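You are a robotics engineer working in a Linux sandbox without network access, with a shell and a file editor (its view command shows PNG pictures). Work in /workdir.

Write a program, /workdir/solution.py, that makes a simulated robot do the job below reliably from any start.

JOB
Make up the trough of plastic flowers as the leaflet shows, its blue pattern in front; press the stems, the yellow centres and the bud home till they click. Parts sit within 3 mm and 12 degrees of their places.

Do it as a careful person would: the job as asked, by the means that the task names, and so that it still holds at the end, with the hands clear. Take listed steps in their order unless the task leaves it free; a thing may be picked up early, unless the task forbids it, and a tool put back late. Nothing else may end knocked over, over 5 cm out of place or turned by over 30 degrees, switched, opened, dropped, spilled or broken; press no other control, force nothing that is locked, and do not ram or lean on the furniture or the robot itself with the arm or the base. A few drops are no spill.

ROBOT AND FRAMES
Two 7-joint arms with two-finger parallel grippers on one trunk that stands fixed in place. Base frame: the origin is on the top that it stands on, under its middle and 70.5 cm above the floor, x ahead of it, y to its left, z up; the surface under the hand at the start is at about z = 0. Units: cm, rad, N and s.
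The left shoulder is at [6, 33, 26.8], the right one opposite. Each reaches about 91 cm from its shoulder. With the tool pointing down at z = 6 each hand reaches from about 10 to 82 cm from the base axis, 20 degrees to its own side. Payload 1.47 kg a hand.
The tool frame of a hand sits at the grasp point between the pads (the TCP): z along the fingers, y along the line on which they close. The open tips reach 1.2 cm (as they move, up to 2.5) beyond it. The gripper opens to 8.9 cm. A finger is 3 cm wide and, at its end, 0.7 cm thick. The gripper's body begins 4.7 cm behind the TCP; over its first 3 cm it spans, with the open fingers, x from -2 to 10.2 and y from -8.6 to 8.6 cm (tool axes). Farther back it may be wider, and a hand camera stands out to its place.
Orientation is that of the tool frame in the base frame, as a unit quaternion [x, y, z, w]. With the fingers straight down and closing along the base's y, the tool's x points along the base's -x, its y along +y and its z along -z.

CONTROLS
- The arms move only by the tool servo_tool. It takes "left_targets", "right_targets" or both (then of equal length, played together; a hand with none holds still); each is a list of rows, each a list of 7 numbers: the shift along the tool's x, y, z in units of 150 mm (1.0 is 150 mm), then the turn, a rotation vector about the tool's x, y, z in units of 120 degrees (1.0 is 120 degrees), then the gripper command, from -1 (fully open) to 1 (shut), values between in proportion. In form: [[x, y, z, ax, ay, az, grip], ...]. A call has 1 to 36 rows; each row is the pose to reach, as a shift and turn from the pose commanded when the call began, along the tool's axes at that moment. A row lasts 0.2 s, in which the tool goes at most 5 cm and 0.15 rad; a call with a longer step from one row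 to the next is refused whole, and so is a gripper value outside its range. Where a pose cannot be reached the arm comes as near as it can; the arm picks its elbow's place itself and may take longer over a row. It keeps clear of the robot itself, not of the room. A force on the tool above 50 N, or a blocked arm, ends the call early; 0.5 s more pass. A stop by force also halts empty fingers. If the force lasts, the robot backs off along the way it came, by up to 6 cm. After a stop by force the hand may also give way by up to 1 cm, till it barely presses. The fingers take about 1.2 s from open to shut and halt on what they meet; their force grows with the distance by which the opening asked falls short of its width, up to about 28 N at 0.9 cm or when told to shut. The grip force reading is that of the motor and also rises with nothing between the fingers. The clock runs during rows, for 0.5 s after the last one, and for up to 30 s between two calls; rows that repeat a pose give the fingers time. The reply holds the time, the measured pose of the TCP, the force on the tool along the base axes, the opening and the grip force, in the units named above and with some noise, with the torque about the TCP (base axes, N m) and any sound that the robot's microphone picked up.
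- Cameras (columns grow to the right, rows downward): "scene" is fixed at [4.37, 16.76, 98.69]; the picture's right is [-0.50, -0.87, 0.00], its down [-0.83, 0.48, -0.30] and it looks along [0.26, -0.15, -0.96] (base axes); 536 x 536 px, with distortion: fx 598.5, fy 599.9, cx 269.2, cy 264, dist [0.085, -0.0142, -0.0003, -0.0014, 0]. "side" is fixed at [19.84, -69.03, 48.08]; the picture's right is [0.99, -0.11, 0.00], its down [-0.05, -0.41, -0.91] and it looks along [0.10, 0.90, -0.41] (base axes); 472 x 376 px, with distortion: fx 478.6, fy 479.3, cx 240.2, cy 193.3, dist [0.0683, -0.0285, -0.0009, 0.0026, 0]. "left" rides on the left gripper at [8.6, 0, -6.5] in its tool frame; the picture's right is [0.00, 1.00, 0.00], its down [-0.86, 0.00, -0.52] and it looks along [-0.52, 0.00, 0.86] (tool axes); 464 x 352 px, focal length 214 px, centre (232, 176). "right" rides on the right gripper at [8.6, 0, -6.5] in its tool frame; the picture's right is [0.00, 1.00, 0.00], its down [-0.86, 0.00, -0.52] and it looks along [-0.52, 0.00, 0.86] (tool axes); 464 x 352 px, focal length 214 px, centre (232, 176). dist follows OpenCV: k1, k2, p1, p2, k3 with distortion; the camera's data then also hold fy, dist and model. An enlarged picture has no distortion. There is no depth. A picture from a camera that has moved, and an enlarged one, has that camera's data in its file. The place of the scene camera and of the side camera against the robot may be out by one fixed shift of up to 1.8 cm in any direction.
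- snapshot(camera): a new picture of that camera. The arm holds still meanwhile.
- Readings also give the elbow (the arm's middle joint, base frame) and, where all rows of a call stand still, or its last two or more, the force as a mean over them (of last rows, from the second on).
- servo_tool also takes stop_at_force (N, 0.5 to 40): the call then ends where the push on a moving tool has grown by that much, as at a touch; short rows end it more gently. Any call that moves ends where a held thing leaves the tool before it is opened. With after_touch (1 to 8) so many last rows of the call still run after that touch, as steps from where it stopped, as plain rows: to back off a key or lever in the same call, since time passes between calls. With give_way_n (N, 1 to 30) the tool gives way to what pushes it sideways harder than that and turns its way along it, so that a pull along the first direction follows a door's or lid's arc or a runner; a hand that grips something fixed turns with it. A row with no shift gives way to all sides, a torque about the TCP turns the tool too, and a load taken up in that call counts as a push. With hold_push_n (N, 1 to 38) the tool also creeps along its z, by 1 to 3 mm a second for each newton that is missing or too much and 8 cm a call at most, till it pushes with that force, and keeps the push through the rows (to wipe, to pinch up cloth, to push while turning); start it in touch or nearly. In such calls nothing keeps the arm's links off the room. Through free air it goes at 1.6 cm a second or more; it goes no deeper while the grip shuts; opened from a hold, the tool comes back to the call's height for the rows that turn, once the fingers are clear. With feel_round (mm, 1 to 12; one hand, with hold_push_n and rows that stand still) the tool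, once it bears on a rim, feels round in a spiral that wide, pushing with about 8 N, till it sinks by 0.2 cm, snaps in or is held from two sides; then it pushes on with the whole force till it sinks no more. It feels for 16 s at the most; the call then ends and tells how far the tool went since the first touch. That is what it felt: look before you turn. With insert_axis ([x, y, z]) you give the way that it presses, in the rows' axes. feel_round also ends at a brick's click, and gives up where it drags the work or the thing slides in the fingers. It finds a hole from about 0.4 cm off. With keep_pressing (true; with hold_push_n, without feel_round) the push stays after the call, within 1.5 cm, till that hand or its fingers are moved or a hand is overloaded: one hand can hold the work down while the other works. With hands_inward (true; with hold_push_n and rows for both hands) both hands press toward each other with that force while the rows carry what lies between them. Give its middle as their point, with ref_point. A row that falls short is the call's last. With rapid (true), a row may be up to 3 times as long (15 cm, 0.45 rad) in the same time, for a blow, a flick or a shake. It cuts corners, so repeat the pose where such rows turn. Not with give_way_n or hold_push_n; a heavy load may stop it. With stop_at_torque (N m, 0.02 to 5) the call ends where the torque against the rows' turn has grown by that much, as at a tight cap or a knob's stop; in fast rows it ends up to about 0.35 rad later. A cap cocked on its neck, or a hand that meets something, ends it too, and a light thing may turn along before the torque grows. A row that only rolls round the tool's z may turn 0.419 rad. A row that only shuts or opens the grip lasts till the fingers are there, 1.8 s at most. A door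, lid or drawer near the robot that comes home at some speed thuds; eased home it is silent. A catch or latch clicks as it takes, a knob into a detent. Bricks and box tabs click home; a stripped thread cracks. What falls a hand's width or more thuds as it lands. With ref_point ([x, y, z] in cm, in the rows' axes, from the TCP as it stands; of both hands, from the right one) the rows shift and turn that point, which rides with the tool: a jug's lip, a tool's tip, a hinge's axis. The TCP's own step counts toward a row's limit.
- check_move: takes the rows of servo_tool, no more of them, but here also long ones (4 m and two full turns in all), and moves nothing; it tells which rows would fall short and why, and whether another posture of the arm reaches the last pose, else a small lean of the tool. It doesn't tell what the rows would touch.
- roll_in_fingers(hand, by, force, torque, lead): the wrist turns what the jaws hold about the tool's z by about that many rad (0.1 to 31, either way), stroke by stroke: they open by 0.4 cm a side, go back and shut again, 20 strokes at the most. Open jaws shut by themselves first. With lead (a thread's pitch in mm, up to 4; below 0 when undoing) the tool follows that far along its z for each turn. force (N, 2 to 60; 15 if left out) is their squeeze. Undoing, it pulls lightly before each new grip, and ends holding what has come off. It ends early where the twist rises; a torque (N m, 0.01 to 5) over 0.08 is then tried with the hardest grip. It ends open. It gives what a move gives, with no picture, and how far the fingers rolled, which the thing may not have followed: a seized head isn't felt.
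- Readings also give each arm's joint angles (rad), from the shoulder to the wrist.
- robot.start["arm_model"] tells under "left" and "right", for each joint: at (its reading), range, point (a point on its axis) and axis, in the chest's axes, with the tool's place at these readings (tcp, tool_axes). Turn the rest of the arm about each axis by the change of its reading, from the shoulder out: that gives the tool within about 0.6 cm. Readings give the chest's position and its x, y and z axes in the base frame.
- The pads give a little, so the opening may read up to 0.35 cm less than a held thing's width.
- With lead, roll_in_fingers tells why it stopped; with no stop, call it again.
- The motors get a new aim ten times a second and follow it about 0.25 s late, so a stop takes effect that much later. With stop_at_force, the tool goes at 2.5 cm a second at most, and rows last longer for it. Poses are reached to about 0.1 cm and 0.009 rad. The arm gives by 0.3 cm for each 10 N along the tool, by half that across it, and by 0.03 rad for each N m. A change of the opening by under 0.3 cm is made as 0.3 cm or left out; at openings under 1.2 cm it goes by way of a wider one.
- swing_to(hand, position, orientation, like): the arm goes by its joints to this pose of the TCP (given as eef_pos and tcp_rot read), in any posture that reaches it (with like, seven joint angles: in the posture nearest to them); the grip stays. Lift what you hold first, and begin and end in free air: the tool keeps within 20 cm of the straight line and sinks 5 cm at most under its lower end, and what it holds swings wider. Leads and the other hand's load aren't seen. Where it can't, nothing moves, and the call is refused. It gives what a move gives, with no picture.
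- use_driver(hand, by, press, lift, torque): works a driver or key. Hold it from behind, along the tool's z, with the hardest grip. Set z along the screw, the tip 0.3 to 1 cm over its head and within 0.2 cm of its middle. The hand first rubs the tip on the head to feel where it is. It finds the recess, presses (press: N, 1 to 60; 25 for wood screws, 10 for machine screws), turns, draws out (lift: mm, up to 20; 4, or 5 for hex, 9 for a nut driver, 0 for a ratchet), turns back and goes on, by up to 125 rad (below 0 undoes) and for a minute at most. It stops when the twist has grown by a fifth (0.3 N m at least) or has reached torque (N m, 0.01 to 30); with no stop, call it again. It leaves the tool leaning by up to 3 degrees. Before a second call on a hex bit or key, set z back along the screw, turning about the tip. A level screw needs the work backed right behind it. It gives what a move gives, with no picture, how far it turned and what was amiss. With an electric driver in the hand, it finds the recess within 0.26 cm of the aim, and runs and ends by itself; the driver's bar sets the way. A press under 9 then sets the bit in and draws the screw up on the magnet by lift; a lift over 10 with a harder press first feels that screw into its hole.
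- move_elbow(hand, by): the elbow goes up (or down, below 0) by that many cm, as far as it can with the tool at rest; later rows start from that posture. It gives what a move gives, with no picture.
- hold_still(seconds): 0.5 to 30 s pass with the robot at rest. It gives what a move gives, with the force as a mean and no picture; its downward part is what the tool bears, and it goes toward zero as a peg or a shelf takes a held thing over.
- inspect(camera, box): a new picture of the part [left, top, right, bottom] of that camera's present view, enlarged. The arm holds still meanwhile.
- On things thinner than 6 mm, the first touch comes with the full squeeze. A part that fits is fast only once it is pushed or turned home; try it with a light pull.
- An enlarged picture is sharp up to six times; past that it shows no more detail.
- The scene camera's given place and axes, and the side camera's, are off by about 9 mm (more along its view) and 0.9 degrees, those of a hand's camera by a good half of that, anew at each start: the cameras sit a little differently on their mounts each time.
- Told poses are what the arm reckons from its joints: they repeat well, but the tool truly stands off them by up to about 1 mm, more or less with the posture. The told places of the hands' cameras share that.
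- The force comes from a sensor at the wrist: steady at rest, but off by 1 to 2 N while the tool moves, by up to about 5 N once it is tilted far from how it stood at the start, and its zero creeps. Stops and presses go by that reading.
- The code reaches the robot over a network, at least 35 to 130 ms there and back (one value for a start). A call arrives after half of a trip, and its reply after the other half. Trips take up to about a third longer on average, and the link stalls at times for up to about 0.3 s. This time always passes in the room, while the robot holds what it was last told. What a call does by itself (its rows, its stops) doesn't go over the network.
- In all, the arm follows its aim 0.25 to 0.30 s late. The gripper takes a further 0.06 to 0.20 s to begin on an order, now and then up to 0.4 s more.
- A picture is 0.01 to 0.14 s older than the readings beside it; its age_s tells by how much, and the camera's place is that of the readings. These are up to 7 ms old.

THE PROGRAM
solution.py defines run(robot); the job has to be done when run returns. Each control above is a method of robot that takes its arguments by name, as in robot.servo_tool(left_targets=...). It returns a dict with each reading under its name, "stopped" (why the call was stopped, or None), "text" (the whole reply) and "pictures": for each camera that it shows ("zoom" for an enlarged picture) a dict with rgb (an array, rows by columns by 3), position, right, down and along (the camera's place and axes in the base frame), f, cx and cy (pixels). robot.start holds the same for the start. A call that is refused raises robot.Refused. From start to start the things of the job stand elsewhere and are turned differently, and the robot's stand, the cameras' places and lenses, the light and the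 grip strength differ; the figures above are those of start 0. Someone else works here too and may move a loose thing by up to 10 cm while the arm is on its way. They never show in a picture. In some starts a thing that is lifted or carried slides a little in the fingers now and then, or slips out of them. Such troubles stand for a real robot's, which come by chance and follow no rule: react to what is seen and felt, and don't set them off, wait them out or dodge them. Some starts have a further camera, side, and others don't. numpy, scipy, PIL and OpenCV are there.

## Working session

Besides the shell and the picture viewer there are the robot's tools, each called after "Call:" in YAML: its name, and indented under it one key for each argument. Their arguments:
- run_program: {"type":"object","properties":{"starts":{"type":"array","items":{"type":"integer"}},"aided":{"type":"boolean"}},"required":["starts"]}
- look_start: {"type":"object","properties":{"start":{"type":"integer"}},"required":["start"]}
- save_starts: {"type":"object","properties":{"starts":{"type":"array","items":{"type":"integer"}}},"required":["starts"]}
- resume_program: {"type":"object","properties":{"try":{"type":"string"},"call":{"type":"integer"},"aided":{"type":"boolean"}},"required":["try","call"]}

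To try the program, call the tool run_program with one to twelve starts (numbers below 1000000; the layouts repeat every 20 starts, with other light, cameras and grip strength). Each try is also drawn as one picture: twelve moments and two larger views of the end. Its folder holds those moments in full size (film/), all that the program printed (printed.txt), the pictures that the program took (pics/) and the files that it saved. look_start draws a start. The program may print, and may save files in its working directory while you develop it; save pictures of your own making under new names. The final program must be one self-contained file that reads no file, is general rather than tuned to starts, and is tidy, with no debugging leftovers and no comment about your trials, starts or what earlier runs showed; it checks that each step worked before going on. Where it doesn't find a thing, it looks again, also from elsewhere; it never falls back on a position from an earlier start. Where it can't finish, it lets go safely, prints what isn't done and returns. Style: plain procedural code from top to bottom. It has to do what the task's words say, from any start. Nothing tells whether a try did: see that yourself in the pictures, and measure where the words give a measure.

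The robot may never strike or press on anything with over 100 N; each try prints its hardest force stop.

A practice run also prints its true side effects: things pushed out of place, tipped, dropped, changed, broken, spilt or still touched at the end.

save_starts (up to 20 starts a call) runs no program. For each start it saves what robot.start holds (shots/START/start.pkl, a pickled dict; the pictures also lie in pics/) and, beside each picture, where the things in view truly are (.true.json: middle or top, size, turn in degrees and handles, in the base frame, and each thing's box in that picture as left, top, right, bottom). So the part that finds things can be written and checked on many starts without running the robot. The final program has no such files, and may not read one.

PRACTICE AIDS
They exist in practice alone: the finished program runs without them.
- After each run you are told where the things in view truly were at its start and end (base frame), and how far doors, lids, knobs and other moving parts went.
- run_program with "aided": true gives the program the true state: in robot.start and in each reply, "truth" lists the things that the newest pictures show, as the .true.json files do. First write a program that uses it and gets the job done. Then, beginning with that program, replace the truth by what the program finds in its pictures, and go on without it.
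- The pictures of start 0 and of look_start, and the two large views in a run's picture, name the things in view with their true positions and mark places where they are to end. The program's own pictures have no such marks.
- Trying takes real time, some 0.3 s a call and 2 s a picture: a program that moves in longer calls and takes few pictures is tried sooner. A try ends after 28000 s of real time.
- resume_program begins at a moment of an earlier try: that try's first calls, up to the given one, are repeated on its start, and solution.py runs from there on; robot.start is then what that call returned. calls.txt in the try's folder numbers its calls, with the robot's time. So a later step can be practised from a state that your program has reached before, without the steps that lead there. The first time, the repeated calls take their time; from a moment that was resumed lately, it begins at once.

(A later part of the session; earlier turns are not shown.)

```bash
cd /workdir; cat src/80_job.py; cat dev/mkx.sh dev/t11.py dev/log.py
```

```text
# ---------------------------------------------------------------- the job

# Where to try a part that does not go on: steps aside from its aim.
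POKES = ((0, 0), (1, 0), (-1, 0), (0, 1), (0, -1), (1, 1), (-1, -1), (1, -1), (-1, 1), (2, 0), (-2, 0))
MOST_FAILURES = 7


def holding_hand():
    return next((hand for hand in HANDS if ARMS[hand]['load'] is not None), None)


def line_up(hand, hole):
    """Bring the held part in line with its seat; returns the tool's final pose, and how far above that the part meets its hole or pin."""
    load = ARMS[hand]['load']
    goal, entry = seat(load['kind'], hole)
    options = seating_stances(load, goal, surroundings(hand, all_but()), GRIPS[load['kind']][4] + 0.3)
    options = [(cost + apart(pose, tool(hand))[1] / 3, pose) for cost, pose in options if apart(pose, tool(hand))[1] < 25]
    if not options:
        raise Trouble(f"the {load['kind']} has turned in the fingers")
    final = min(options, key=lambda option: option[0])[1]
    entry -= (final @ load['grasp'])[2, 3] - goal[2, 3]
    glide(hand, shifted(final, max(tool(hand)[2, 3] - final[2, 3], entry + 1.2) * UP), pace=1.0)
    return final, entry


def lower_on(hand, hole):
    """Measure the part and its hole or pin, and thread it. A stem swivels where it catches, so it is aimed anew for each try."""
    kind = ARMS[hand]['load']['kind']
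    (measure_holes if kind in RODS else measure_pin)(hand, hole)
    measure_grasp(hand)
    final, entry = line_up(hand, hole)
    for pokes in [[poke] for poke in POKES[:1] + POKES[:5]] if kind in RODS else [POKES]:
        if kind in RODS:
            glide(hand, shifted(final, (entry + AIMING) * UP), pace=0.5, stop_at_force=5)
            measure_foot(hand, hole)
            final, entry = line_up(hand, hole)
        if thread(hand, final, entry, pokes):
            return
    raise Trouble(f'the {kind} does not go on')


def put_on(hand, hole):
    """Put what the hand holds in its seat and let go. A part that slips out over its seat is looked for there first."""
    load = ARMS[hand]['load']
    kind = load['kind']
    carry_over(hand, seating_stances(load, seat(kind, hole)[0], surroundings(hand, all_but()), GRIPS[kind][4] + 0.3))
    clicks = NOW['clicks']
    try:
        lower_on(hand, hole)
        let_go(hand)
    except Lost:
        THINGS.append(load)
    load.update(hole=hole, pose=seat(kind, hole)[0], presses=0, home=kind in CLICKING and NOW['clicks'] > clicks, done=False)
    rise_clear(hand)


def plans_for(parts, goal):
    """Plans to bring each of these parts toward the goal. If there are none, the parts are looked at closely first."""
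    plans = [plan for plan in (choose_plan(thing, goal) for thing in parts) if plan]
    for thing in parts:
        if not plans and not thing.get('examined'):
            thing['examined'] = True
            examine(go_over(thing), thing)
            plans = [plan for plan in [choose_plan(thing, goal)] if plan]
    return plans


def fetch(kind, colour, hole):
    """Pick up such a part and return the hand; or, if no hold suits the part's seat, put it on a free spot for a better one."""
    goal = seat(kind, hole)[0]
    plans = plans_for([thing for thing in loose_parts() if (thing['kind'], thing['colour']) == (kind, colour)], goal)
    if not plans:
        raise Trouble(f'no {colour} {kind} is in sight and within reach')
    # A part that lies high is in the way, and goes first.
    plan = pick_up(min(plans, key=lambda plan: plan['cost'] - 4 * middle_of(plan['thing'])[2]), goal)
    if not plan['direct']:
        put_down(plan['hand'])
    return holding_hand()


def bring_out(thing):
    """Move a part to a free spot while that can be done: a centre, to stand it up; any part that the flowers would put out of reach."""
    turn = max(k for k, line in enumerate(LEAFLET) if line[0] == thing['kind'])
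    gone = [kind for kind, _, _ in LEAFLET[:turn] if kind != thing['kind']]
    while not thing.get('handy') and thing.setdefault('moves', 0) < 4:
        then = [other for other in all_but(thing) if 'hole' in other or other['kind'] not in gone] + still_to_come(LEAFLET[:turn])
        thing['handy'] = (thing['kind'] != 'centre' or tilt(thing['pose']) < 30) and bool(choose_plan(thing, None, others=then))
        plans = [] if thing['handy'] else plans_for([thing], None)
        if not plans:
            return
        thing['moves'] += 1
        hand = pick_up(plans[0], None)['hand']
        put_down(hand)
        examine(hand, thing)


def fit_part(kind, colour, hole):
    """Do one line of the leaflet, or what is left of it. A part that sits badly counts as loose again, if a hand can get it."""
    hand = None
    if not in_place(kind, hole):
        hand = holding_hand() or fetch(kind, colour, hole)
        if not hand:
            return
        put_on(hand, hole)
    thing = in_place(kind, hole)
    if kind not in RODS and not sits_well(hand or go_over(thing), thing):
        if choose_plan(thing, None):
            del thing['hole']
            raise Trouble(f'the {colour} {kind} does not sit as it should')
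        print(f'The {colour} {kind} of hole {hole + 1} may not sit as it should, and no hand can get at it.')
    if kind in CLICKING and not thing['home']:
        press(thing)
    thing['done'] = True


def take_stock():
    """Look over the whole bench anew: drop what is no longer where it was, and search for what is missing."""
    views = []
    for hand in HANDS[::-1]:
        places = go_to_lookouts(hand)
        if ARMS[hand]['load'] is None:
            set_gap(hand, WIDEST)
        for x, y in places:
            glide(hand, lookout(hand, x, y))
            views.append(look(hand, half_of_bench(hand, x), 0))
    trough = the_trough()
    pose, score = find_trough(views, points_of(seated()))
    pose = min((pose, pose @ turned('z', 180)), key=lambda twin: apart(twin, trough['pose'])[1])
    note('trough', pose[:3, 3], heading(pose), score, trough['pose'][:3, 3])
    if score > 13 and np.dot(apart(pose, trough['pose']), [1, 0.15]) > 0.9:
        move_things([trough, *seated()], trough['pose'], pose)
    for thing in loose_parts():
        blind, others = without(views, thing['colour'], thing)
        share = fit(SHAPES[thing['kind']], thing['colour'], thing['pose'], blind, others, doubt=(0.1, 0.1, 0.1, 3, 3, 3), reaches=(0.3, 0.2))[1]
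        if share < 0.35:
            note('gone', thing['kind'], thing['colour'], share)
            forget(thing)
    known = len(THINGS)
    find_rods(views)
    find_parts(views)
    note('found', [(thing['kind'], thing['colour'], middle_of(thing), round(tilt(thing['pose']))) for thing in THINGS[known:]], missing())


def recover(line, failures):
    """Get clear after a setback and look the bench over. A part that is wanted stays in the hand for a second try."""
    for hand in HANDS:
        with suppress(Lost):
            check_grip(hand)
        rise_clear(hand)
    load = ARMS[holding_hand()]['load'] if holding_hand() else None
    keep = load and (load['kind'], load['colour']) == line[:2] and not in_place(line[0], line[2]) and (load['kind'] in RODS or failures % 2)
    if not keep or failures > 2:
        take_stock()
    if load and not keep:
        put_down(holding_hand())


def is_done(line):
    thing = in_place(line[0], line[2])
    return bool(thing and thing['done'])


def next_line(failures):
    """The first line of the leaflet that is not done, has not failed too often and has all that is under it done."""
    for k, line in enumerate(LEAFLET):
        if not is_done(line) and failures[line] < MOST_FAILURES and all(is_done(below) for below in LEAFLET[:k] if below[2] == line[2]):
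            return line
    return None


def follow_leaflet():
    """Work through the lines; after a setback, recover and take up the first line that is not done."""
    failures, rounds, upset = Counter(), Counter(), False
    while line := next_line(failures):
        rounds[line] += 1
        NOW['whim'] = 2. * max(failures[line] - 1, rounds[line] / 2 - 2, 0)
        try:
            if upset:
                recover(line, failures[line])
            upset = False
            if failures[line] < 3 and not holding_hand() and not in_place(line[0], line[2]):
                for thing in loose_parts():
                    if thing['kind'] not in RODS + line[:1]:
                        bring_out(thing)
            if next_line(failures) == line:
                fit_part(*line)
        except SETBACKS as trouble:
            note('TROUBLE', trouble)
            print(f'{line[1]} {line[0]}: {trouble}')
            failures[line] += 1
            upset = True
            if isinstance(trouble, Lost):
                doubt_flowers()
        failures[line] += rounds[line] > 2 * MOST_FAILURES


def find_everything():
    """Survey the bench, anew and from other places if that fails."""
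    for failures in range(4):
        NOW['whim'] = 2. * failures
        try:
            survey()
            break
        except SETBACKS as trouble:
            note('TROUBLE', trouble)
            print(f'survey: {trouble}')
    else:
        raise Trouble('the things on the bench were not found')
    note('missing', missing())
    if missing():
        NOW['whim'] = 4.
        with suppress(*SETBACKS):
            take_stock()


def leave_off():
    """Set down whatever is still held, on a free spot or else straight below, and take the hands away."""
    for hand in HANDS:
        with suppress(*SETBACKS):
            rise_clear(hand)
            if ARMS[hand]['load'] is not None:
                put_down(hand)
        if ARMS[hand]['load'] is not None:
            for _ in range(5):
                if slide(hand, -10 * UP, pace=0.4, stop_at_force=3)['stopped']:
                    break
            let_go(hand)
            slide(hand, 10 * UP, pace=1.0, stop_at_force=8)
    for hand in HANDS:
        with suppress(*SETBACKS):
            park(hand)


def run(robot):
    for state in (NOW, ARMS, THINGS):
        state.clear()
    NOW.update(robot=robot, read=robot.start, settled=True, clicks=0, whim=0., shunned=Counter(), chance=np.random.default_rng(0))
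    try:
        get_ready()
        find_everything()
        follow_leaflet()
        leave_off()
    except SETBACKS as trouble:
        print(f'Stopped: {trouble}.')
    for kind, colour, hole in LEAFLET:
        if not is_done((kind, colour, hole)):
            print(f'Not done: the {colour} {kind} of hole {hole + 1}.')
#!/bin/bash
cd /workdir; cat src/*.py dev/log.py dev/$1.py > solution.py; python -m py_compile solution.py
import traceback
_run=run
def run(robot):
    try: _run(robot);say('END swings',NOW.get('swings'))
    except Exception: say(traceback.format_exc()[-900:]);print(traceback.format_exc()[-300:])
    finally: finish()

import pickle,time
LOG=[];CALLS=[];_order=order
def order(control,**a):
    try: r=_order(control,**a)
    except Trouble as e:
        say('REFUSED',str(e)[:330],*([joints_now(a['hand']),np.array(a['like'])] if 'like' in a else []));raise
    if 'left_eef_pos' in r: CALLS.append((control,a,{k:v for k,v in r.items() if k not in('pictures','truth','arm_model')}))
    extra=[l for l in r.get('text','').split('\n') if l and not l.startswith(('left_','right_','chest','time','left joints','right joints','heard','picture','zoom'))]
    if control=='swing_to' and (r['stopped'] or abs(joints_now(a['hand'])-a['like']).max()>0.25): say('SWING',r['stopped'],joints_now(a['hand']),np.array(a['like']))
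    extra=[l for l in extra if 'hardest' not in l and 'so far' not in l]
    if control=='check_move' and 'short' in r['text']: say('CHECK',r['text'][:200],tool(list(a)[0][:-8])[:3,3])
    if control=='swing_to': NOW['swings']=NOW.get('swings',0)+1
    if control=='servo_tool' and extra and not (r['stopped'] and 'force' in r['stopped'] and 'stop_at_force' in a): say('TEXT',r['stopped'],str(extra)[:260])
    if any(l.startswith('heard') for l in r.get('text','').split('\n')): say([l for l in r['text'].split('\n') if l.startswith('heard')])
    if control in('snapshot','inspect'):
        d=dict(list(r['pictures'].values())[0] if control=='snapshot' else r['pictures']['zoom']);d['tag']=NOW.get('tag','');d['hand']=a['camera'];d['truth']=r.get('truth')
        d['read']={k:v for k,v in NOW['read'].items() if k not in('pictures','text','truth','arm_model')}
        d['jpg']=cv2.imencode('.jpg',d.pop('rgb'),[1,97,cv2.IMWRITE_JPEG_SAMPLING_FACTOR,cv2.IMWRITE_JPEG_SAMPLING_FACTOR_444])[1];LOG.append(d)
    return r
def dump(): pickle.dump(LOG,open('log.pkl','wb'))
def attempt(f,*a,**k):
    try: f(*a,**k);return True
    except Trouble as e: print('FAIL',str(e)[:200])
def brief(tag,hand):
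    r=NOW['read'];extra=[l for l in r['text'].split('\n') if l and not l.startswith(('left_','right_','chest','time','left joints','right joints','stopped in'))]
    print(tag,round(r['time'],1),np.array(r[hand+'_eef_pos']),'F',np.array(r[hand+'_contact_force']),'gap',round(r[hand+'_finger_gap'],2),r[hand+'_grasp_force'],(r['stopped'] or '')[:40],extra or '')
def watch(hand,P,dist,yaw,lean,up=-8.):
    R=downward(yaw,lean);a=np.radians(31.2+up);pose=shifted(R,np.array(P)-carry(R,[8.6,0,-6.5]+dist*np.array([-np.sin(a),0,np.cos(a)])))
    if hand_room([pose],carried_balls(hand),surroundings(hand,all_but()))[0]<1: raise Trouble('no room')
    go_to(hand,[pose])
np.set_printoptions(suppress=True,linewidth=200,precision=2)
NOTES=open('notes.txt','w') if __import__('os').getcwd()!='/workdir' else None
VIEWS=[]
def say(*a): print(f"{NOW['read']['time']:.0f}",*a,file=NOTES,flush=True)
def _lean(P): return round(np.degrees(np.arctan2(P[2,0],-P[2,2])))
def _yaw(P): return round(np.degrees(np.arctan2(P[0,1],-P[1,1])))%360
def _shot(tag,views,form,pose,old):
    ims=[]
    for v in views:
        im=np.ascontiguousarray(np.clip(v['smooth'][:,:,::-1],0,255).astype(np.uint8))
        if 'blind' in v: im[::3,::3][v['blind'][::3,::3]>0]=(255,0,0)
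        for u in pixels(v,carry(pose,outline(v,form,pose,160)[0]))[0]: cv2.circle(im,tuple(np.round(u*8).astype(int).tolist()),6,(255,255,255),-1,cv2.LINE_AA,3)
        cv2.putText(im,f"{NOW['read']['time']:.0f} {tag}",(3,14),0,0.5,(0,255,255),1);ims.append(im)
    for k,im in enumerate(ims): cv2.imwrite(f"n_{NOW['read']['time']:06.1f}_{tag.split()[0]}_{k}.jpg",im)
    VIEWS.append(dict(tag=tag,time=NOW['read']['time'],n=len(LOG),pose=pose,old=old,things=[{k:v for k,v in t.items()} for t in THINGS],load={h:ARMS[h]['load'] and dict(ARMS[h]['load']) for h in HANDS}))
def note(what,*a):
    if what in('examine','pin','holes','grasp'):
        t,pose,share,views=a[:4];tag=f"{what}-{t['kind']} s{share:.2f}"
        if pose is None: say(tag);return
        m=SHAPES[t['kind']]['middle'] if what!='pin' else SHAPES[t['kind']]['height']*UP
        if what=='grasp': m=0*m
        d=carry(pose,m)-carry(t['pose'],m);r=np.degrees(Rotation.from_matrix(pose[:3,:3]@t['pose'][:3,:3].T).as_rotvec())
        say(tag,carry(pose,m),'d',d,'r',r.round(0),f"T{tilt(pose):.0f}" if what=='examine' else f"gap {opening(views[0]['hand'])}" if what=='grasp' else '');_shot(tag,views,a[4] if len(a)>4 else SHAPES[t['kind']],pose,t['pose'])
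    elif what=='grip':
        h,p,t=a;say('GRIP',t['kind'],t['colour'],h,f"c{p['cost']:.0f} lean {_lean(tool(h))} yaw {_yaw(tool(h))} w{p['hold']['width']:.2f} gap {opening(h)} F{NOW['read'][h+'_grasp_force']}",force(h),'off',(tool(h)-p['way'][0])[:3,3],'seat' if p['direct'] else 'stage')
    elif what=='thread':
        h,o,left,entry,aim=a;say('thread',o,f'left {left:.2f} entry {entry:.2f} lean {_lean(aim)} yaw {_yaw(aim)}','off',(tool(h)-aim)[:2,3],force(h))
    elif what=='push':
        h,s,b,n,c=a;say('push',n,c,force(h),(tool(h)-s)[:3,3])
    elif what=='down':
        h,t=a;say('down',t['pose'][:3,3],f'lean {_lean(tool(h))} yaw {_yaw(tool(h))}',force(h))
    elif what=='seat':
        t,g=a;o=inv(g)@t['pose'];say('SEAT',t['kind'],t['hole'],o[:3,3],f"T{tilt(o):.0f} spin {wrapped(heading(o),SHAPES[t['kind']]['period']):.0f}",t.get('home'))
    elif what=='TROUBLE' and not isinstance(a[0],Trouble): say(what,__import__('traceback').format_exc()[-700:])
    else: say(what,*a)
def finish():
    LOG.append(dict(tag='end',arms={h:(ARMS[h]['mount'],ARMS[h].get('cast')) for h in HANDS},bench=NOW.get('bench'),views=VIEWS,things=THINGS,calls=CALLS));dump()
```

```bash
cd /workdir; export OMP_NUM_THREADS=1 OPENBLAS_NUM_THREADS=1; cat dev/mock.py | head -120; cat dev/dryplan.py
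```

```text
"""Kinematic stand-in with a flat-colour renderer, for dry runs: mock.py start [seed]"""
import sys,pickle,runpy,numpy as np,os,glob,json,cv2,time
from scipy.spatial.transform import Rotation as Rot
os.chdir('/workdir')
G=runpy.run_path(os.environ.get('SOL','solution.py'))['run'].__globals__
for k in 'frame turned shifted inv carry unit tilt heading SHAPES LENS postures tip_reach pads brick lathe HOLES hand_balls apart PIN wrapped'.split(): globals()[k]=G[k]
N=int(sys.argv[1]);rng=np.random.default_rng(int(sys.argv[2]) if len(sys.argv)>2 else N)
st=pickle.load(open(f'shots/{N}/start.pkl','rb'))
T={}
for f in glob.glob(f'shots/{N}/pics/*.true.json'):
    for t in json.load(open(f))['things']: T[(t['name'],tuple(t['centre']))]=t
T=list(T.values());c=[t for t in T if t['name']=='long green stem'][0]['centre'];B=frame([c[0]-13.5,c[1]+2.5,0])
RGB=dict(green=(70,135,60),red=(190,45,45),pink=(215,100,160),orange=(225,120,40),yellow=(225,195,50),white=(215,215,210),wood=(175,152,112),dark=(40,42,40),black=(20,20,20),line=(130,125,105),ring=(78,76,68),table=(48,56,52))
def ground(P):
    q=carry(inv(B),P);return np.where((abs(q[...,0]-3)<14.5)&(abs(q[...,1])<27),.8,0)
def rest(kind,pose):
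    P=carry(pose,SHAPES[kind]['cloud']);return shifted(pose,[0,0,(ground(P)-P[:,2]).max()])
W=[]
def add(kind,colour,pose): W.append(dict(kind=kind,colour=colour,pose=pose));return W[-1]
add('rack','wood',B@frame([13.5,0,.8]))
for k,y in(('medium',7.5),('short',2.5),('long',-2.5),('bud',-7.5)): add(k,'green',B@frame([13.5,y,.8]))
for t in T:
    n=t['name'];kind=[k for k in('trough','leaf','calyx','large','small','centre','stem') if k in n][0]
    if kind=='stem': continue
    col=[k for k in('red','pink','orange','yellow','white') if k in n] or ['green']
    s=-1 if t['centre'][0]<B[0,3] else 1
    R=turned('y',s*t['tilt'])@turned('z',t['yaw']) if kind!='centre' else turned('z',t['yaw'])@turned('y',90)
    if kind=='leaf' and t['tilt']: R=turned('z',t['yaw'])@turned('x',t['tilt'])
    w=add(kind,col[0],rest(kind,frame(t['centre'])@R@frame(-SHAPES[kind]['middle'])))
    if kind=='trough': TR=w
EXTRA=pickle.load(open('dev/extra.pkl','rb')).get(N,[]) if os.path.exists('dev/extra.pkl') else []
for P in EXTRA: add('centre','yellow',P)
while sum(w['kind']=='centre' for w in W)<3:
    p=np.r_[B[:2,3]+rng.uniform([-16,-15],[-7,18]),1]
    pts=np.vstack([carry(w['pose'],SHAPES[w['kind']]['cloud']) for w in W])
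    if np.linalg.norm(pts[:,:2]-p[:2],axis=1).min()>2 and np.hypot(p[0]-6,p[1]-33)>10 and p[0]>11 and abs(p[0]-B[0,3]+11.5)>1.2: add('centre','yellow',rest('centre',frame(p)@turned('z',rng.uniform(0,360))@turned('y',90)@frame([0,0,-1])))
def tris(pieces,size=9):
    t=np.vstack([p[f] for p,f in pieces]);out=[]
    while len(t):
        l=np.linalg.norm(t-np.roll(t,1,1),axis=2);k=l.argmax(1);ar=np.linalg.norm(np.cross(t[:,1]-t[:,0],t[:,2]-t[:,0]),axis=1);big=(l.max(1)>size)
        out.append(t[~big&(ar>1e-5)]);t=t[big&(ar>1e-3)];k=k[big&(ar>1e-3)];i=np.arange(len(t));a,b,c=t[i,k],t[i,k-1],t[i,k-2];m=(a+b)/2
        t=np.r_[np.stack([a,m,c],1),np.stack([m,b,c],1)]
    return np.vstack(out)
MESH={k:[(tris(v['pieces'],2.5),None,0)] for k,v in SHAPES.items() if k not in('trough','board')}
MESH['rack']=[(tris(brick(2,9.5,0,3),2),None,-1)]
tt=tris(SHAPES['trough']['pieces'],2);soil=abs(tt[:,:,2]-6.2).max(1)<.01
MESH['trough']=[(tt[~soil],None,-.5),(tt[soil],'wood',-1.2)]+[(tris(lathe([(a,0),(b,0)]))+h,c,.2) for h in HOLES for a,b,c in((.01,.52,'black'),(.52,.62,'line'),(.62,.8,'ring'))]
MESH['bud'].append((tris(lathe([(0.8, 15.93), (0.98, 16.64), (0.81, 17.62), (0.19, 18.54), (0.01, 18.54)])),'white',0))
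MOUNT={h:frame(rng.normal(0,.35,3),Rot.from_rotvec(rng.normal(0,.005,3)).as_matrix()) for h in('left','right')}
class Mock:
    Refused=type('Refused',(Exception,),{})
    def __init__(s):
        s.start=st;s.r={k:v for k,v in st.items() if k not in('pictures','arm_model')};s.held={'left':None,'right':None};s.pics=0;s.calls=0
        s.P={h:frame(st[h+'_eef_pos'],Rot.from_quat(st[h+'_tcp_rot']).as_matrix()) for h in s.held};s.cmd=dict(s.P);s.gap={h:8.87 for h in s.held};s.F={h:0 for h in s.held};s.warned=set()
    def reply(s,stopped=None,text=''):
        s.calls+=1;r=dict(s.r,stopped=stopped,text=text)
        for h,P in s.P.items():
            r[h+'_eef_pos']=list(P[:3,3].round(2));r[h+'_tcp_rot']=list(Rot.from_matrix(P[:3,:3]).as_quat().round(3));r[h+'_finger_gap']=s.gap[h];r[h+'_contact_force']=[0,0,s.F[h]];r[h+'_grasp_force']=20. if s.held[h] else 0.1
        return r
    def warn(s,t):
        if t[:30] not in s.warned: s.warned.add(t[:30]);print('   MOCK',round(s.r['time']),t)
    def put(s,h,P,like,swing=0):
        Q=postures(h,P,960) if swing else G['led'](h,like,G['straight'](s.P[h],P,1.5)+[P])[-1]
        if not swing and (G['spare'](Q,G['ARMS'][h]['range']).min()<0 or apart(G['tool_at'](h,Q[0]),P)[0]>.1): s.warn(f'LIMIT {h} {P[:3,3]} {Q[0].round(2)}')
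        if not len(Q): s.warn(f'UNREACHABLE {h} {P[:3,3]}');return
        q=Q[np.argmin(((Q-like)**2).sum(1))];s.r[h+'_joint angles']=list(q);s.P[h]=P
        if abs(q-like).max()>.7: s.warn(f'JUMP {h} {P[:3,3]}')
        if s.held[h]: s.held[h]['pose']=P@s.held[h]['g']
    def swing_to(s,hand,position,orientation,like=None):
        s.cmd[hand]=frame(position,Rot.from_quat(orientation).as_matrix());s.put(hand,s.cmd[hand],np.array(like),1);s.r['time']+=3;return s.reply()
    def slip(s,hand):
        w=s.held[hand]
        if w and rng.random()<float(os.environ.get('SLIP',0)):
            s.held[hand]=None;s.gap[hand]=.1;R=[turned('z',0),turned('x',180)][rng.random()<float(os.environ.get('FLIP',0))] if w['kind'] in('leaf','calyx','large','small') else turned('y',90)
            while 1:
                w['pose']=rest(w['kind'],frame(np.r_[B[:2,3]+rng.uniform([-14,-22],[14,22]),1])@turned('z',rng.uniform(0,360))@R@frame(-SHAPES[w['kind']]['middle']))
                if G['cKDTree'](s.pts(w)[:,:2]).query(carry(w['pose'],SHAPES[w['kind']]['cloud'])[:,:2])[0].min()>.3: break
            print('   MOCK slip',w['kind'],w['pose'][:3,3],round(tilt(w['pose'])))
    def pts(s,*but): return np.vstack([carry(w['pose'],SHAPES[w['kind']]['cloud']) for w in W if not any(w is b for b in but)])
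    def floor(s,w,pose):
        """height of the origin at which w comes to rest straight below, and what it sits on"""
        k=w['kind'];o=pose[:3,3]
        if tilt(pose)<8:
            if k in('short','medium','long','bud'):
                for hole in carry(TR['pose'],HOLES):
                    if np.linalg.norm(hole[:2]-o[:2])<.2: return hole[2]-2.5+(0 if w.get('snapped') else .14),'hole'
            for u in W:
                if u['kind'] in('short','medium','long') and u is not w and tilt(u['pose'])<8 and k!='trough':
                    d=np.linalg.norm(u['pose'][:2,3]-o[:2]);top=u['pose'][2,3]+SHAPES[u['kind']]['height']
                    if d<.14 or (d<.4 and o[2]<top-.3):
                        if k=='leaf': return u['pose'][2,3]+4.06,u
                        return top-PIN+dict(calyx=0,large=1.16,small=1.76,centre=2.36 if w.get('snapped') else 2.5)[k],u
                    if d<.9 and o[2]>top-.3: return top,'pin top'
        return rest(k,pose)[2,3],None
    def depth(s,h,P):
        w=s.held[h]
        if w: pose=P@w['g'];return s.floor(w,pose)[0]-pose[2,3],w
        if s.gap[h]<.3:
            tip=carry(P,[0,0,tip_reach(0)])
            for u in W:
                if u['kind'] in('short','medium','long','bud','centre') and tilt(u['pose'])<8 and np.linalg.norm(u['pose'][:2,3]-tip[:2])<.8 and 0<u['pose'][2,3]+SHAPES[u['kind']]['height']-tip[2]<4 and not(u['kind']!='centre' and any(v['kind']=='centre' and np.linalg.norm(v['pose'][:2,3]-tip[:2])<.8 for v in W)): return u['pose'][2,3]+SHAPES[u['kind']]['height']-tip[2],u
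        return -1,None
    def servo_tool(s,left_targets=None,right_targets=None,stop_at_force=None,**kw):
        stopped=None;text=''
        for h,rows in(('left',left_targets),('right',right_targets)):
            if rows is None: continue
            assert 1<=len(rows)<=36
            P0=s.cmd[h];last=np.zeros(7);F0=s.F[h]
            for row in map(np.array,rows):
                assert np.linalg.norm((row-last)[:3])*15<=5.001 and np.linalg.norm((row-last)[3:6])*2.0944<=0.15 and abs(row[6])<=1,((row-last)*[15,15,15,2.09,2.09,2.09,1],row,len(rows));last=row
                P=s.cmd[h]=P0@frame(row[:3]*15,Rot.from_rotvec(row[3:6]*2.0944).as_matrix());s.r['time']+=.2
                d,w=s.depth(h,P)
                if d*13>float(os.environ.get('SNAP',20)) and not w.get('snapped') and s.floor(w,w['pose'])[1] is not None and w['kind'] in('short','medium','long','bud','centre'):
                    w['snapped']=True;text='heard: snap'
                    if not s.held[h]: w['pose']=shifted(w['pose'],[0,0,-.14])
                    d,w=s.depth(h,P)
                s.F[h]=max(d,0)*13;s.put(h,shifted(P,[0,0,max(d,0)]),np.array(s.r[h+'_joint angles']))
                if stop_at_force and s.F[h]-F0>stop_at_force: stopped='the force';break
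            want=min((1-row[6])*4.45,8.87);w=s.held[h]
            if w and want>s.gap[h]+.05:
"""plan all 19 moves on the mock's true world: dryplan.py starts..."""
exec(open('/workdir/dev/why.py').read())
note=lambda *a:0
def pick_up(p,goal):
    global txt,last
    last=p;h=p['hold'];P=p['put'][0]@h['grasp'];p['thing']['handy']=False
    if p['cost']>22+15*(not p['direct']) or not p['direct'] or os.environ.get('ALL'): txt+=f" {p['thing']['kind'][:3]}:{p['hand'][0]}{p['cost']:.0f}/{lean(p['way'][0])}{'s'*(len(p['way'])>2)}>{lean(p['put'][0])}"+('' if p['direct'] else f'T{tilt(P):.0f}')
    return p
def put_down(hand):
    t=last['thing'];P=last['put'][0]@last['hold']['grasp'];t['pose']=resting(t['kind'],frame(P[:3,3])@turned('z',heading(P))) if tilt(P)<(40 if t['kind']=='centre' else 95) else P
examine=lambda *a:0;go_over=lambda t:0;holding_hand=lambda:0
for n in map(int,sys.argv[1:]):
    world(n);txt='';t0=time.time()
    for j,(kind,colour,hole) in enumerate(LEAFLET):
        k=len(txt)
        for t in loose_parts():
            if t['kind'] not in RODS+(kind,): bring_out(t)
        try:
            for _ in range(5):
                fetch(kind,colour,hole);t=last['thing']
                if last['direct']: break
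        except Trouble:
            t=[t for t in loose_parts() if (t['kind'],t['colour'])==(kind,colour)][0];txt+=f" NONE-{kind}{(middle_of(t)-B[:3,3]).round(0)}T{tilt(t['pose']):.0f}"
        if len(txt)>k: txt+=f'@{j}'
        t.update(pose=seat(kind,hole)[0],hole=hole)
    print(n,f'{time.time()-t0:.0f}s',txt,flush=True)
```

```bash
cd /workdir; cat src/55_find.py src/50_survey.py
```

```text
# ---------------------------------------------------------------- finding the parts

TOPS = dict(rack=(2, 9.5, 3), trough=(10.75, 4.1, SOIL))


def ground(points, inset=0.25):
    """Height of the table, the board, the rack or the soil under each point."""
    tops = on_bench([BOARD]) + [(thing['pose'], TOPS[thing['kind']]) for thing in all_but() if thing['kind'] in TOPS]
    height = np.zeros(points.shape[:-1])
    for pose, (x, y, z) in tops:
        height = np.maximum(height, (abs(carry(inv(pose), points)[..., :2]) < [x - inset, y - inset]).all(-1) * (pose[2, 3] + z))
    return height


def resting(kind, pose):
    cloud = carry(pose, SHAPES[kind]['cloud'])
    return shifted(pose, (ground(cloud) - cloud[:, 2]).max() * UP)


def middle_of(thing):
    return carry(thing['pose'], SHAPES[thing['kind']]['middle'])


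def attitudes(kind, upright):
    """Ways in which a part may lie, as rotations."""
    period = SHAPES[kind]['period']
    slopes = [90] if kind in RODS else [0] if upright else [0, 18, 36, 54, 72, 90, 108, 126, 144, 162, 180]
    step = 4 if kind in RODS else 20
    angles = [(turn, slope, spin - turn * (period != ROUND)) for slope in slopes
              for turn in np.linspace(0, 360, max(1, round(360 / step * np.sin(np.radians(slope)))), endpoint=False)
              for spin in np.linspace(0, period, round(period / 15), endpoint=False)]
    return Rotation.from_euler('ZYZ', angles, degrees=True).as_matrix()


def likely_poses(kind, colour, place, views, others, axes, count):
    """Of these attitudes, resting near the place, the few whose silhouettes best cover the colour."""
    form, cell = SHAPES[kind], 0.2
    reach = 0.7 * form['radius'] + 0.3
    shifts = level_grid((0, 0), (reach, reach), max(cell, reach / 14), 0).reshape(-1, 3)
    clouds = np.einsum('hij,nj->hni', axes, form['cloud'] - form['middle']) + [*place[:2], 0]
    heights = (ground(clouds[:, ::3], 0.6) - clouds[:, ::3, 2]).max(1)
    clouds[..., 2] += heights[:, None]
    middle = np.r_[place[:2], np.median(heights)]
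    inner, outer = int((form['radius'] + 0.8) / cell), int(1.45 * reach / cell) + 1
    score = np.zeros((len(axes), len(shifts)), np.float32)
    for view in views:
        lens = eye(view)[:3, 3]
        sight, span = unit(middle - lens), np.linalg.norm(middle - lens)
        across = unit(np.cross(sight, eye(view)[:3, 0]))
        plane = np.array([across, np.cross(sight, across)])
        grid = middle + level_grid((0, 0), [(inner + outer) * cell] * 2, cell, 0)[..., :2] @ plane
        windows = np.lib.stride_tricks.sliding_window_view(votes(view, colour, grid, others), [2 * inner + 1] * 2)
        windows = windows[tuple(np.round(shifts @ plane.T / cell).astype(int).T + outer)].reshape(len(shifts), -1)
        cells = (clouds - lens) @ plane.T * (span / cell / ((clouds - lens) @ sight))[..., None]
        cells = np.clip(np.round(cells).astype(int) + inner, 1, 2 * inner - 1)
        masks = np.zeros((len(axes), 2 * inner + 1, 2 * inner + 1), np.uint8)
        masks[np.arange(len(axes))[:, None], cells[..., 0], cells[..., 1]] = 1
        masks = cv2.morphologyEx(masks.reshape(-1, 2 * inner + 1), cv2.MORPH_CLOSE, np.ones((2, 2)), anchor=(0, 0))
        score += masks.reshape(len(axes), -1).astype(np.float32) @ windows.T.astype(np.float32)
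    chosen = []
    for k in np.argsort(-score.max(1)):
        if all(axes[k, :, 2] @ axes[j, :, 2] < 0.87 for j in chosen):
            chosen.append(k)
        if len(chosen) == count:
            break
    return [frame(np.r_[place[:2], heights[k]] + shifts[score[k].argmax()], axes[k]) @ frame(-form['middle']) for k in chosen]


def settled(kind, colour, pose, views, others):
    """Fit a loose part, and keep it to what it rests on; returns its pose and how well it fits."""
    form = SHAPES[kind]
    pose, share = fit(form, colour, pose, views, others, doubt=(0.5, 0.5, 0.5, 15, 15, 15), reaches=(0.5, 0.4, 0.3, 0.2, 0.12))
    middle = carry(pose, form['middle'])
    if form['period'] == ROUND:
        pose = frame(middle) @ turned('z', np.degrees(np.arctan2(pose[1, 2], pose[0, 2]))) @ turned('y', tilt(pose)) @ frame(-form['middle'])
    flat = frame(middle) @ turned('z', heading(pose)) @ frame(-form['middle'])
    if tilt(pose) < 9 and abs(resting(kind, flat)[2, 3] - flat[2, 3]) < 0.4:
        level, found = fit(form, colour, resting(kind, flat), views, others, doubt=(0.5, 0.5, 0.02, 0.5, 0.5, 15), reaches=(0.3, 0.2, 0.12))
        if found > share - 0.08:
            return level, found + 0.04
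    hover = pose[2, 3] - resting(kind, pose)[2, 3]
    return shifted(pose, -hover * UP * (abs(hover) < 0.25)), share - 0.25 * np.clip(abs(hover) - 0.25, 0, 1)


def without(views, colour, *ignored):
    """The views made blind to known things of this colour, and the points of all that may hide a part."""
    things = all_but(*ignored) + [ARMS[hand]['load'] for hand in HANDS if ARMS[hand]['load'] is not None]
    things = [thing for thing in things if not any(thing is other for other in ignored)]
    return [blind_to(view, [thing for thing in things if thing['colour'] == colour]) for view in views], points_of(things)


def identify(kinds, colour, place, views, others):
    """Which of these kinds lies near the place, how, and how well that fits."""
    near = level_grid(place[:2], (2, 2), 0.5, place[2])
    seen = [in_sight(view, near, others).mean() * (view['f'] / pixels(view, place)[1]) ** 0.3 for view in views]
    views = [views[k] for k in np.argsort(seen)[::-1][:4] if seen[k] > 0.5 * max(seen)]
    others = others[np.linalg.norm(others[:, :2] - place[:2], axis=1) < 6 + others[:, 2]]
    best = (None, None, 0.)
    for upright in (True, False):
        for kind in kinds:
            if upright and kind in RODS + ('centre',):
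                continue
            for guess in likely_poses(kind, colour, place, views[:3], others, attitudes(kind, upright), 5):
                best = max(best, (kind, *settled(kind, colour, guess, views, others)), key=lambda result: result[2])
        if best[2] > 0.85 and tilt(best[1]) < 2:
            break
    return best


def missing():
    wanted = [(kind, colour) for kind, colour, _ in LEAFLET]
    for thing in THINGS:
        if (thing['kind'], thing['colour']) in wanted:
            wanted.remove((thing['kind'], thing['colour']))
    return wanted


def find_parts(views):
    """Search the views for the parts whose places are not known, and add them to the things."""
    grid = level_grid(NOW['bench'][:2, 3], (26, 38), 0.25, 0)
    grid[..., 2] = ground(grid) + 0.9
    free = np.min([np.linalg.norm(grid[..., :2] - ARMS[hand]['shoulder'][:2], axis=2) for hand in HANDS], axis=0) > 7
    for colour in COLOURS:
        if not any(own == colour for _, own in missing()):
            continue
        blind, others = without(views, colour)
        ballots = np.array([votes(view, colour, grid, others, on_bench(FURNITURE)) for view in blind])
        vivid = [np.linalg.norm(chroma(sample(view['smooth'], pixels(view, grid)[0])), axis=2) for view in blind]
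        share = (np.maximum(ballots, 0) * np.clip(1.5 * np.array(vivid), 0, 1)).sum(0) / (abs(ballots).sum(0) + 0.5)
        share = ndimage.gaussian_filter(share * free, 2)
        for _ in range(24):
            kinds = sorted({kind for kind, own in missing() if own == colour})
            if not kinds or share.max() < 0.2:
                break
            place = peak = grid.reshape(-1, 3)[share.argmax()]
            for _ in range(4):
                weights = share ** 2 * (np.linalg.norm(grid[..., :2] - place[:2], axis=2) < 2.5)
                place = np.tensordot(weights, grid, 2) / weights.sum()
            kind, pose, found = identify(kinds, colour, place, blind, others)
            spent = np.array([place, peak])
            if found > 0.55:
                THINGS.append(dict(kind=kind, colour=colour, pose=pose, share=found))
                spent = np.vstack([spent, points_of(THINGS[-1:])[:-1]])
                blind, others = without(views, colour)
            share[cKDTree(spent[:, :2]).query(grid[..., :2], distance_upper_bound=1.3)[0] < 1.3] = 0


def find_rods(views):
    """Search for missing stems, and the bud, where they stand upright; tell them by their outlines and heights."""
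    kinds = [kind for kind, _ in missing() if kind in RODS]
    blind, others = without(views, 'green')
    grid = level_grid(carry(NOW['bench'], [3, 0, 0])[:2], (16, 28), 0.2, 0)
    score = ndimage.gaussian_filter(sum(votes(view, 'green', grid + z * UP, others) for view in blind for z in range(5, 13)), 1)
    heights, fits, scores = np.arange(8, 20, 0.25), [], []
    while kinds and len(fits) < len(kinds) + 4 and score.max() > 8:
        place = grid.reshape(-1, 3)[score.argmax()] + BOARD_TOP * UP
        score[np.linalg.norm(grid - place, axis=2) < 3] = 0
        green = sum(votes(view, 'green', place + heights[None, :, None] * UP, others)[0] for view in blind)
        fits.append([fit(SHAPES[kind], 'green', frame(place), blind, others, doubt=(0.3, 0.3, 0.03, 0.5, 0.5, 0.01), reaches=(0.4, 0.3, 0.2))
                     for kind in kinds])
        scores.append([share + green[heights < (14.2 if kind == 'bud' else SHAPES[kind]['height'])].sum() / 300
                       for kind, (_, share) in zip(kinds, fits[-1])])
    for slot, k in zip(*linear_sum_assignment(np.reshape(scores, (len(fits), len(kinds))), maximize=True)):
        if fits[slot][k][1] > 0.3:
            THINGS.append(dict(kind=kinds[k], colour='green', pose=fits[slot][k][0]))


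def place_rack():
    """The rack lies along the row in which the stems and the bud stand at the start."""
    places = np.array([thing['pose'][:3, 3] for thing in THINGS if thing['kind'] in RODS])
    if len(places) < len(RODS):
        raise Trouble('the stems were not all found in their rack')
    along = np.linalg.svd(places - places.mean(0))[2][0]
    THINGS.append(dict(kind='rack', colour='wood', pose=frame([*places.mean(0)[:2], BOARD_TOP]) @ turned('z', np.degrees(np.arctan2(-along[0], along[1])))))

# ---------------------------------------------------------------- finding the bench and the trough

def level_grid(middle, half, step, height):
    x, y = np.meshgrid(*(m + step * np.arange(-round(h / step), round(h / step) + 1) for m, h in zip(middle, half)), indexing='ij')
    return np.stack([x, y, np.full(x.shape, float(height))], -1)


def votes(view, colour, grid, others=(), zones=()):
    """For each point of a grid: 1 where the view shows the colour, -1 where not, 0 where hidden."""
    return (2 * sample(likeness(view, colour), pixels(view, grid)[0]) - 1) * in_sight(view, grid, others, zones)


def best_match(grid, layers, reach, yaws):
    """The level pose at which patterns, functions of x and y, best match their maps of votes."""
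    step = grid[1, 0, 0] - grid[0, 0, 0]
    patch = level_grid((0, 0), (reach, reach), step, 0)
    best = (-np.inf, None)
    for yaw in yaws:
        x, y, _ = np.moveaxis(carry(turned('z', -yaw), patch), -1, 0)
        score = sum(cv2.filter2D(found.astype(np.float32), -1, pattern(x, y).astype(np.float32), borderType=cv2.BORDER_CONSTANT)
                    for found, pattern in layers) * step ** 2
        if score.max() > best[0]:
            best = score.max(), frame(grid.reshape(-1, 3)[score.argmax()]) @ turned('z', yaw)
    return best


def find_bench(views):
    """The bench frame, from the wooden board's outline."""
    grid = level_grid((38, 10), (40, 65), 0.7, BOARD_TOP)
    wood = sum(votes(view, 'wood', grid) + 0.5 * sum(votes(view, colour, grid) + in_sight(view, grid) for colour in COLOURS)
               for view in views)

    def board(x, y):
        out = np.maximum(abs(x - 3) - 14.5, abs(y) - 27)
        return np.where(out < 0, np.where(out > -3, 1, 0.3), np.where(out < 3, -1, 0))

    score, pose = best_match(grid, [(np.clip(wood, -1, 1), board)], 37, range(-20, 21, 2))
    if score < 350:
        raise Trouble('the board was not found')
    return shifted(pose, -BOARD_TOP * UP)


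def find_trough(views, others=()):
    """The trough's pose to about half a centimetre, from its rim and the rings round its holes."""
    grid = level_grid(NOW['bench'][:2, 3], (28, 36), 0.25, BOARD_TOP + SOIL)
    zones = on_bench(FURNITURE)
    wood = sum(votes(view, 'wood', grid + 0.3 * UP, others, zones) for view in views) / len(views)
    dark = sum(votes(view, 'dark', grid, others, zones) for view in views) / len(views)

    def rim(x, y):
        out = np.maximum(abs(x) - 10.58, abs(y) - 3.92)
        return np.where(abs(out) < 0.22, -1.0, 0) + np.where((out < -0.5) & (out > -1.4), 0.5, 0)

    def rings(x, y):
        near = np.min([np.hypot(x - a, y - b) for a, b, _ in HOLES], axis=0)
        return np.where(near < 0.7, 2.0, 0) - np.where((near > 1) & (near < 1.4), 1.0, 0)

    score, pose = best_match(grid, [(wood, rim), (dark, rings)], 12, range(0, 360, 3))
    return shifted(pose, -SOIL * UP), score


def ring_spots(view, trough):
    """For each empty hole that the view shows, its number and its place in the picture."""
    radius = np.linalg.norm(level_grid((0, 0), (1.1, 1.1), 0.02, 0), axis=2)
    pattern = np.interp(radius, [0.48, 0.56, 0.6, 0.66, 0.76, 0.84], [0.3, 0.75, 0.75, 0.45, 0.45, 1]).astype(np.float32)
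    found = []
    for k, hole in enumerate(carry(trough, HOLES)):
        grid = level_grid(hole[:2], (2.6, 2.6), 0.02, hole[2])
        light = sample(view['smooth'].mean(2), pixels(view, grid)[0])
        light = np.clip(light, 0.3 * np.median(light), 1.15 * np.median(light))
        score = cv2.matchTemplate(light, pattern, cv2.TM_CCOEFF_NORMED)
        middle = grid[55:-55, 55:-55].reshape(-1, 3)[score.argmax()]
        if score.max() > 0.85 and in_sight(view, level_grid(middle[:2], (1, 1), 1, hole[2])).all():
            found.append((k, pixels(view, middle)[0]))
    return found


def measure_mount(hand, ring_views, finger_views):
    """Find how the camera truly sits on the hand; returns the trough's pose as this hand sees it.

    The rings, seen from places that differ by shifts alone, tell how the camera is turned;
    its own finger pads tell how it is shifted.
    """
    arm = ARMS[hand]
    guess = find_trough(ring_views)[0]
    seen = [(view, k, spot) for view in ring_views for k, spot in ring_spots(view, guess)]
    if len(seen) < 8:
        raise Trouble('the holes of the trough were not found')
    shift = np.zeros(3)

    def misses(x):
        arm['mount'] = nudged(frame(shift), np.r_[0, 0, 0, x[:3]])
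        trough = nudged(guess, x[3:])
        return np.r_[np.ravel([(pixels(view, carry(trough, HOLES[k]))[0] - spot) / view['f'] * 3000 for view, k, spot in seen]),
                     x[:3] / 0.01, x[6:8] / 0.003]

    least_squares(misses, np.zeros(9), loss='cauchy')
    brightest = dict(in_tool(finger_views[0]), smooth=np.max([view['smooth'] for view in finger_views], axis=0), maps={})
    form = pads(brightest['gap'])
    pose, share = max((fit(form, 'dark', frame(depth * LENS[:3, 2]), [brightest], doubt=(2, 2, 2, 0.01, 0.01, 0.01),
                           reaches=(reach, reach, 0.5, 0.4, 0.3, 0.2, 0.1, 0.06), fingers=False)
                       for depth in np.linspace(-2.1, 2.1, 7) for reach in (0.6, 1.3)), key=lambda result: result[1])
    if share < 0.5:
        raise Trouble(f'the {hand} camera does not make out its fingers')
    shift = -pose[:3, 3] @ LENS[:3, :3]
    solved = least_squares(misses, np.zeros(9), loss='cauchy').x
    misses(solved)
    return nudged(guess, solved[3:])


def lookout(hand, x, y, height=38.):
    """The tool pose from which the camera looks down on this place of the bench."""
    axes = downward(205 if hand == 'left' else 170, 18)
    return shifted(axes, carry(NOW['bench'], [x, y, height]) - carry(axes, LENS[:3, 3]))


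def half_of_bench(hand, x):
    """Corners of the patch that a hand's camera searches from the lookouts at this x."""
    y = 15 if hand == 'left' else -15
    return carry(NOW['bench'], [[x + a, y + b, 0] for a in (-13, 15) for b in (-18, 18)])


def go_to_lookouts(hand):
    """Bring the hand to the first of four lookouts over its half of the bench, and list them."""
    park(HANDS[hand == 'left'])
    side = 1 if hand == 'left' else -1
    for aside in (0, 6, 12, 18):
        dx, dy = NOW['chance'].uniform(-1, 1, 2) * min(NOW['whim'], 4)
        places = [(x + dx, side * (y + aside) + dy) for x, y in ((-9, 2), (-9, 15), (7, 15), (7, 2))]
        poses = [lookout(hand, x, y) for x, y in places]
        if len(best_postures(hand, poses, surroundings(hand, all_but()))[0]) and go_to(hand, poses):
            return places
    raise Trouble(f'the {hand} hand cannot get over the bench')


def get_ready():
    """Find the bench in the first pictures and lift the hands clear of it."""
    start = NOW['read']
    read_arms(start)
    for hand in HANDS:
        ARMS[hand]['cast'] = colour_cast(start['pictures'][hand]['rgb'])
        ARMS[hand]['view'] = as_view(start['pictures'][hand], hand)
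    NOW['bench'] = find_bench([as_view(start['pictures']['scene'])] + [ARMS[hand]['view'] for hand in HANDS])
    NOW['unknown'] = [(frame([3, 0, 0]), (18, 27, 10)), (frame([13.5, 0, 0]), (5, 14, 22))]
    choose_parking()
    for hand in HANDS:
        slide(hand, 8 * UP, pace=2)


def survey():
    """Look the bench over with each hand, measuring its camera's seat on the way, and find the trough and the parts."""
    views, wholes = [], []
    for hand in HANDS[::-1]:
        places = go_to_lookouts(hand)
        order('hold_still', seconds=0.5)
        picture = order('snapshot', camera=hand)['pictures'][hand]
        ARMS[hand]['cast'] = colour_cast(picture['rgb'])
        wholes.append(as_view(picture, hand))
        NOW['bench'] = find_bench(wholes)
        trough = find_trough(wholes)[0]
        set_gap(hand, 5)
        ring_views, finger_views = [], []
        for x, y in places:
            glide(hand, lookout(hand, x, y))
            views.append(look(hand, half_of_bench(hand, x), 0))
            ring_views.append(look(hand, carry(trough, HOLES), 4))
            finger_views.append(look(hand, carry(tool(hand), [[1.5, 3.5, 2.4], [1.5, -3.5, 2.4], [-1.5, 0, 2.4]]), 0.8))
        trough = measure_mount(hand, ring_views, finger_views)
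    board = fit(SHAPES['board'], 'wood', NOW['bench'], views + wholes, doubt=(2, 2, 0.01, 0.01, 0.01, 3), reaches=(2, 1.5, 1, 0.6, 0.4))[0]
    NOW['bench'] = board
    THINGS[:] = [dict(kind='trough', colour='grey', pose=frame([*trough[:2, 3], BOARD_TOP]) @ turned('z', heading(trough)))]
    find_rods(views + wholes)
    place_rack()
    NOW['unknown'] = []
    find_parts(views)
```

```bash
cd /workdir; export OMP_NUM_THREADS=1 OPENBLAS_NUM_THREADS=1; sed -n 120,200p dev/mock.py; bash dev/mkx.sh t11; ls shots; (time python dev/mock.py 12 > /tmp/m12.txt 2>&1) 2>&1 | grep real & (SLIP=0.004 python dev/mock.py 13 > /tmp/m13.txt 2>&1) ; wait; tail -30 /tmp/m12.txt /tmp/m13.txt
```

```text
            if w and want>s.gap[h]+.05:
                s.held[h]=None;z,on=s.floor(w,w['pose']);fall=w['pose'][2,3]-z;w['pose']=shifted(w['pose'],[0,0,-fall]);s.F[h]=0;s.cmd[h]=s.P[h]
                if on is None and (tilt(w['pose'])<100 and w['kind'] in('leaf','calyx','large','small') or tilt(w['pose'])<36): w['pose']=rest(w['kind'],frame(w['pose'][:3,3])@turned('z',heading(w['pose'])))
                if fall>3.2 or on=='pin top': s.warn(f"DROP {w['kind']} {fall:.1f} {on if not isinstance(on,dict) else ''}")
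                w=None
            if not w:
                for u in W:
                    q=carry(inv(s.P[h])@u['pose'],SHAPES[u['kind']]['cloud']);tip=tip_reach(want)
                    q=q[(abs(q[:,0])<1.45)&(q[:,2]<tip-.1)&(q[:,2]>tip-4)&(abs(q[:,1])<s.gap[h]/2+.1)]
                    if len(q)>3 and np.ptp(q[:,1])>want and want<s.gap[h]:
                        u['g']=shifted(inv(s.P[h])@u['pose'],[0,-(q[:,1].max()+q[:,1].min())/2,0]);s.held[h]=u;u['pose']=s.P[h]@u['g'];want=np.ptp(q[:,1]);break
                s.gap[h]=want
            b=hand_balls(s.gap[h]);p=carry(s.P[h],b[:,:3]);room=min((G['cKDTree'](s.pts(s.held[h])).query(p)[0]-b[:,3]).min(),(p[:,2]-b[:,3]-ground(p)).min())
            if room<-.08 and s.gap[h]>.3: s.warn(f'TOUCH {h} {s.P[h][:3,3]} {room:.2f}')
            s.r['time']+=.5
            if len(rows)>12 and not stop_at_force: s.slip(h)
        return s.reply(stopped,text)
    def check_move(s,**k): return dict(text='every row is in reach')
    def hold_still(s,seconds): s.r['time']+=seconds;return s.reply()
    def render(s,h,box):
        s.pics+=1;k=min(464/(box[2]-box[0]),352/(box[3]-box[1]));size=(round((box[2]-box[0])*k),round((box[3]-box[1])*k));f=213.5*k;c=(np.array([232,176])-box[:2])*k
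        told=s.P[h]@LENS;E=inv(told@MOUNT[h]);im=np.full((size[1]*2,size[0]*2,3),RGB['table'],np.uint8)
        def paint(items):
            t=np.vstack([i[0] for i in items]);col=np.vstack([np.tile(RGB[i[1]],(len(i[0]),1)) for i in items]);bias=np.concatenate([np.full(len(i[0]),i[2]) for i in items])
            n=unit(np.cross(t[:,1]-t[:,0],t[:,2]-t[:,0]));col=col*(.65+.35*abs(n[:,2:]));q=carry(E,t);ok=q[:,:,2].min(1)>1;q,col,bias=q[ok],col[ok],bias[ok]
            u=(q[:,:,:2]/q[:,:,2:]*f+c)*2-.5;ok=(u.max(1)>0).all(1)&(u.min(1)<np.array(size)*2).all(1);d=np.linalg.norm(q.mean(1),axis=1)-bias
            u=np.round(np.clip(u,-1e5,1e5)*16).astype(np.int32)
            for i in np.flatnonzero(ok)[np.argsort(-d[ok])]: cv2.fillConvexPoly(im,u[i],col[i].tolist(),shift=4)
        paint([(carry(B,BT),'wood',0)])
        paint([(carry(w['pose'],t),c_ or w['colour'],b) for w in W for t,c_,b in MESH[w['kind']]]+[(carry(s.P[h],tris(pads(s.gap[h])['pieces'],1.5)),'dark',0)])
        im=cv2.GaussianBlur(cv2.resize(im,size,interpolation=cv2.INTER_AREA).astype(np.float32),(0,0),.6)+rng.normal(0,2,(*size[::-1],3))
        im=np.clip(im,0,255).astype(np.uint8)
        if os.environ.get('PICS'): cv2.imwrite(f'/tmp/mock_{s.pics:03d}.png',im[:,:,::-1])
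        return dict(rgb=im,position=told[:3,3],right=told[:3,0],down=told[:3,1],along=told[:3,2],f=f,cx=c[0],cy=c[1])
    def inspect(s,camera,box):
        assert 0<=box[0]<box[2]<=464 and 0<=box[1]<box[3]<=352,box
        return dict(pictures=dict(zoom=s.render(camera,box)))
    def snapshot(s,camera): return dict(pictures={camera:s.render(camera,[0,0,464,352]) if camera in s.P else st['pictures'][camera]})
BT=tris(SHAPES['board']['pieces'],8)
for h in MOUNT: print('   MOCK mount',h,LENS[:3,:3]@MOUNT[h][:3,3],np.degrees(Rot.from_matrix(MOUNT[h][:3,:3]).as_rotvec()))
os.makedirs(f'/tmp/mock{N}',exist_ok=True);os.chdir(f'/tmp/mock{N}');os.system('rm -f n_*');G['NOTES']=open('notes.txt','w');m=Mock();t=time.time();G['run'](m)
bad=0
for w in W:
    if w['kind'] in('rack','trough'): continue
    z,on=m.floor(w,w['pose']);rel=inv(TR['pose'])@w['pose'];spin=wrapped(heading(rel)-60*(w['kind']=='leaf'),SHAPES[w['kind']]['period'])
    if on is None or abs(z-w['pose'][2,3])>.05 or abs(spin)>8 or (SHAPES[w['kind']]['period']==15 and not w.get('snapped')): bad+=1;print('   MOCK not home',w['kind'],w['colour'],rel[:3,3],round(spin))
print(f'MOCK start {N}: {bad} bad, robot time {m.r["time"]:.0f}, pics {m.pics}, calls {m.calls}, cpu {time.time()-t:.0f}, trough {TR["pose"][:3,3]} {heading(TR["pose"]):.0f}')
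0
1
10
11
12
13
14
15
16
17
18
19
2
3
4
5
6
7
8
9
real	4m34.618stail: option used in invalid context -- 3
```

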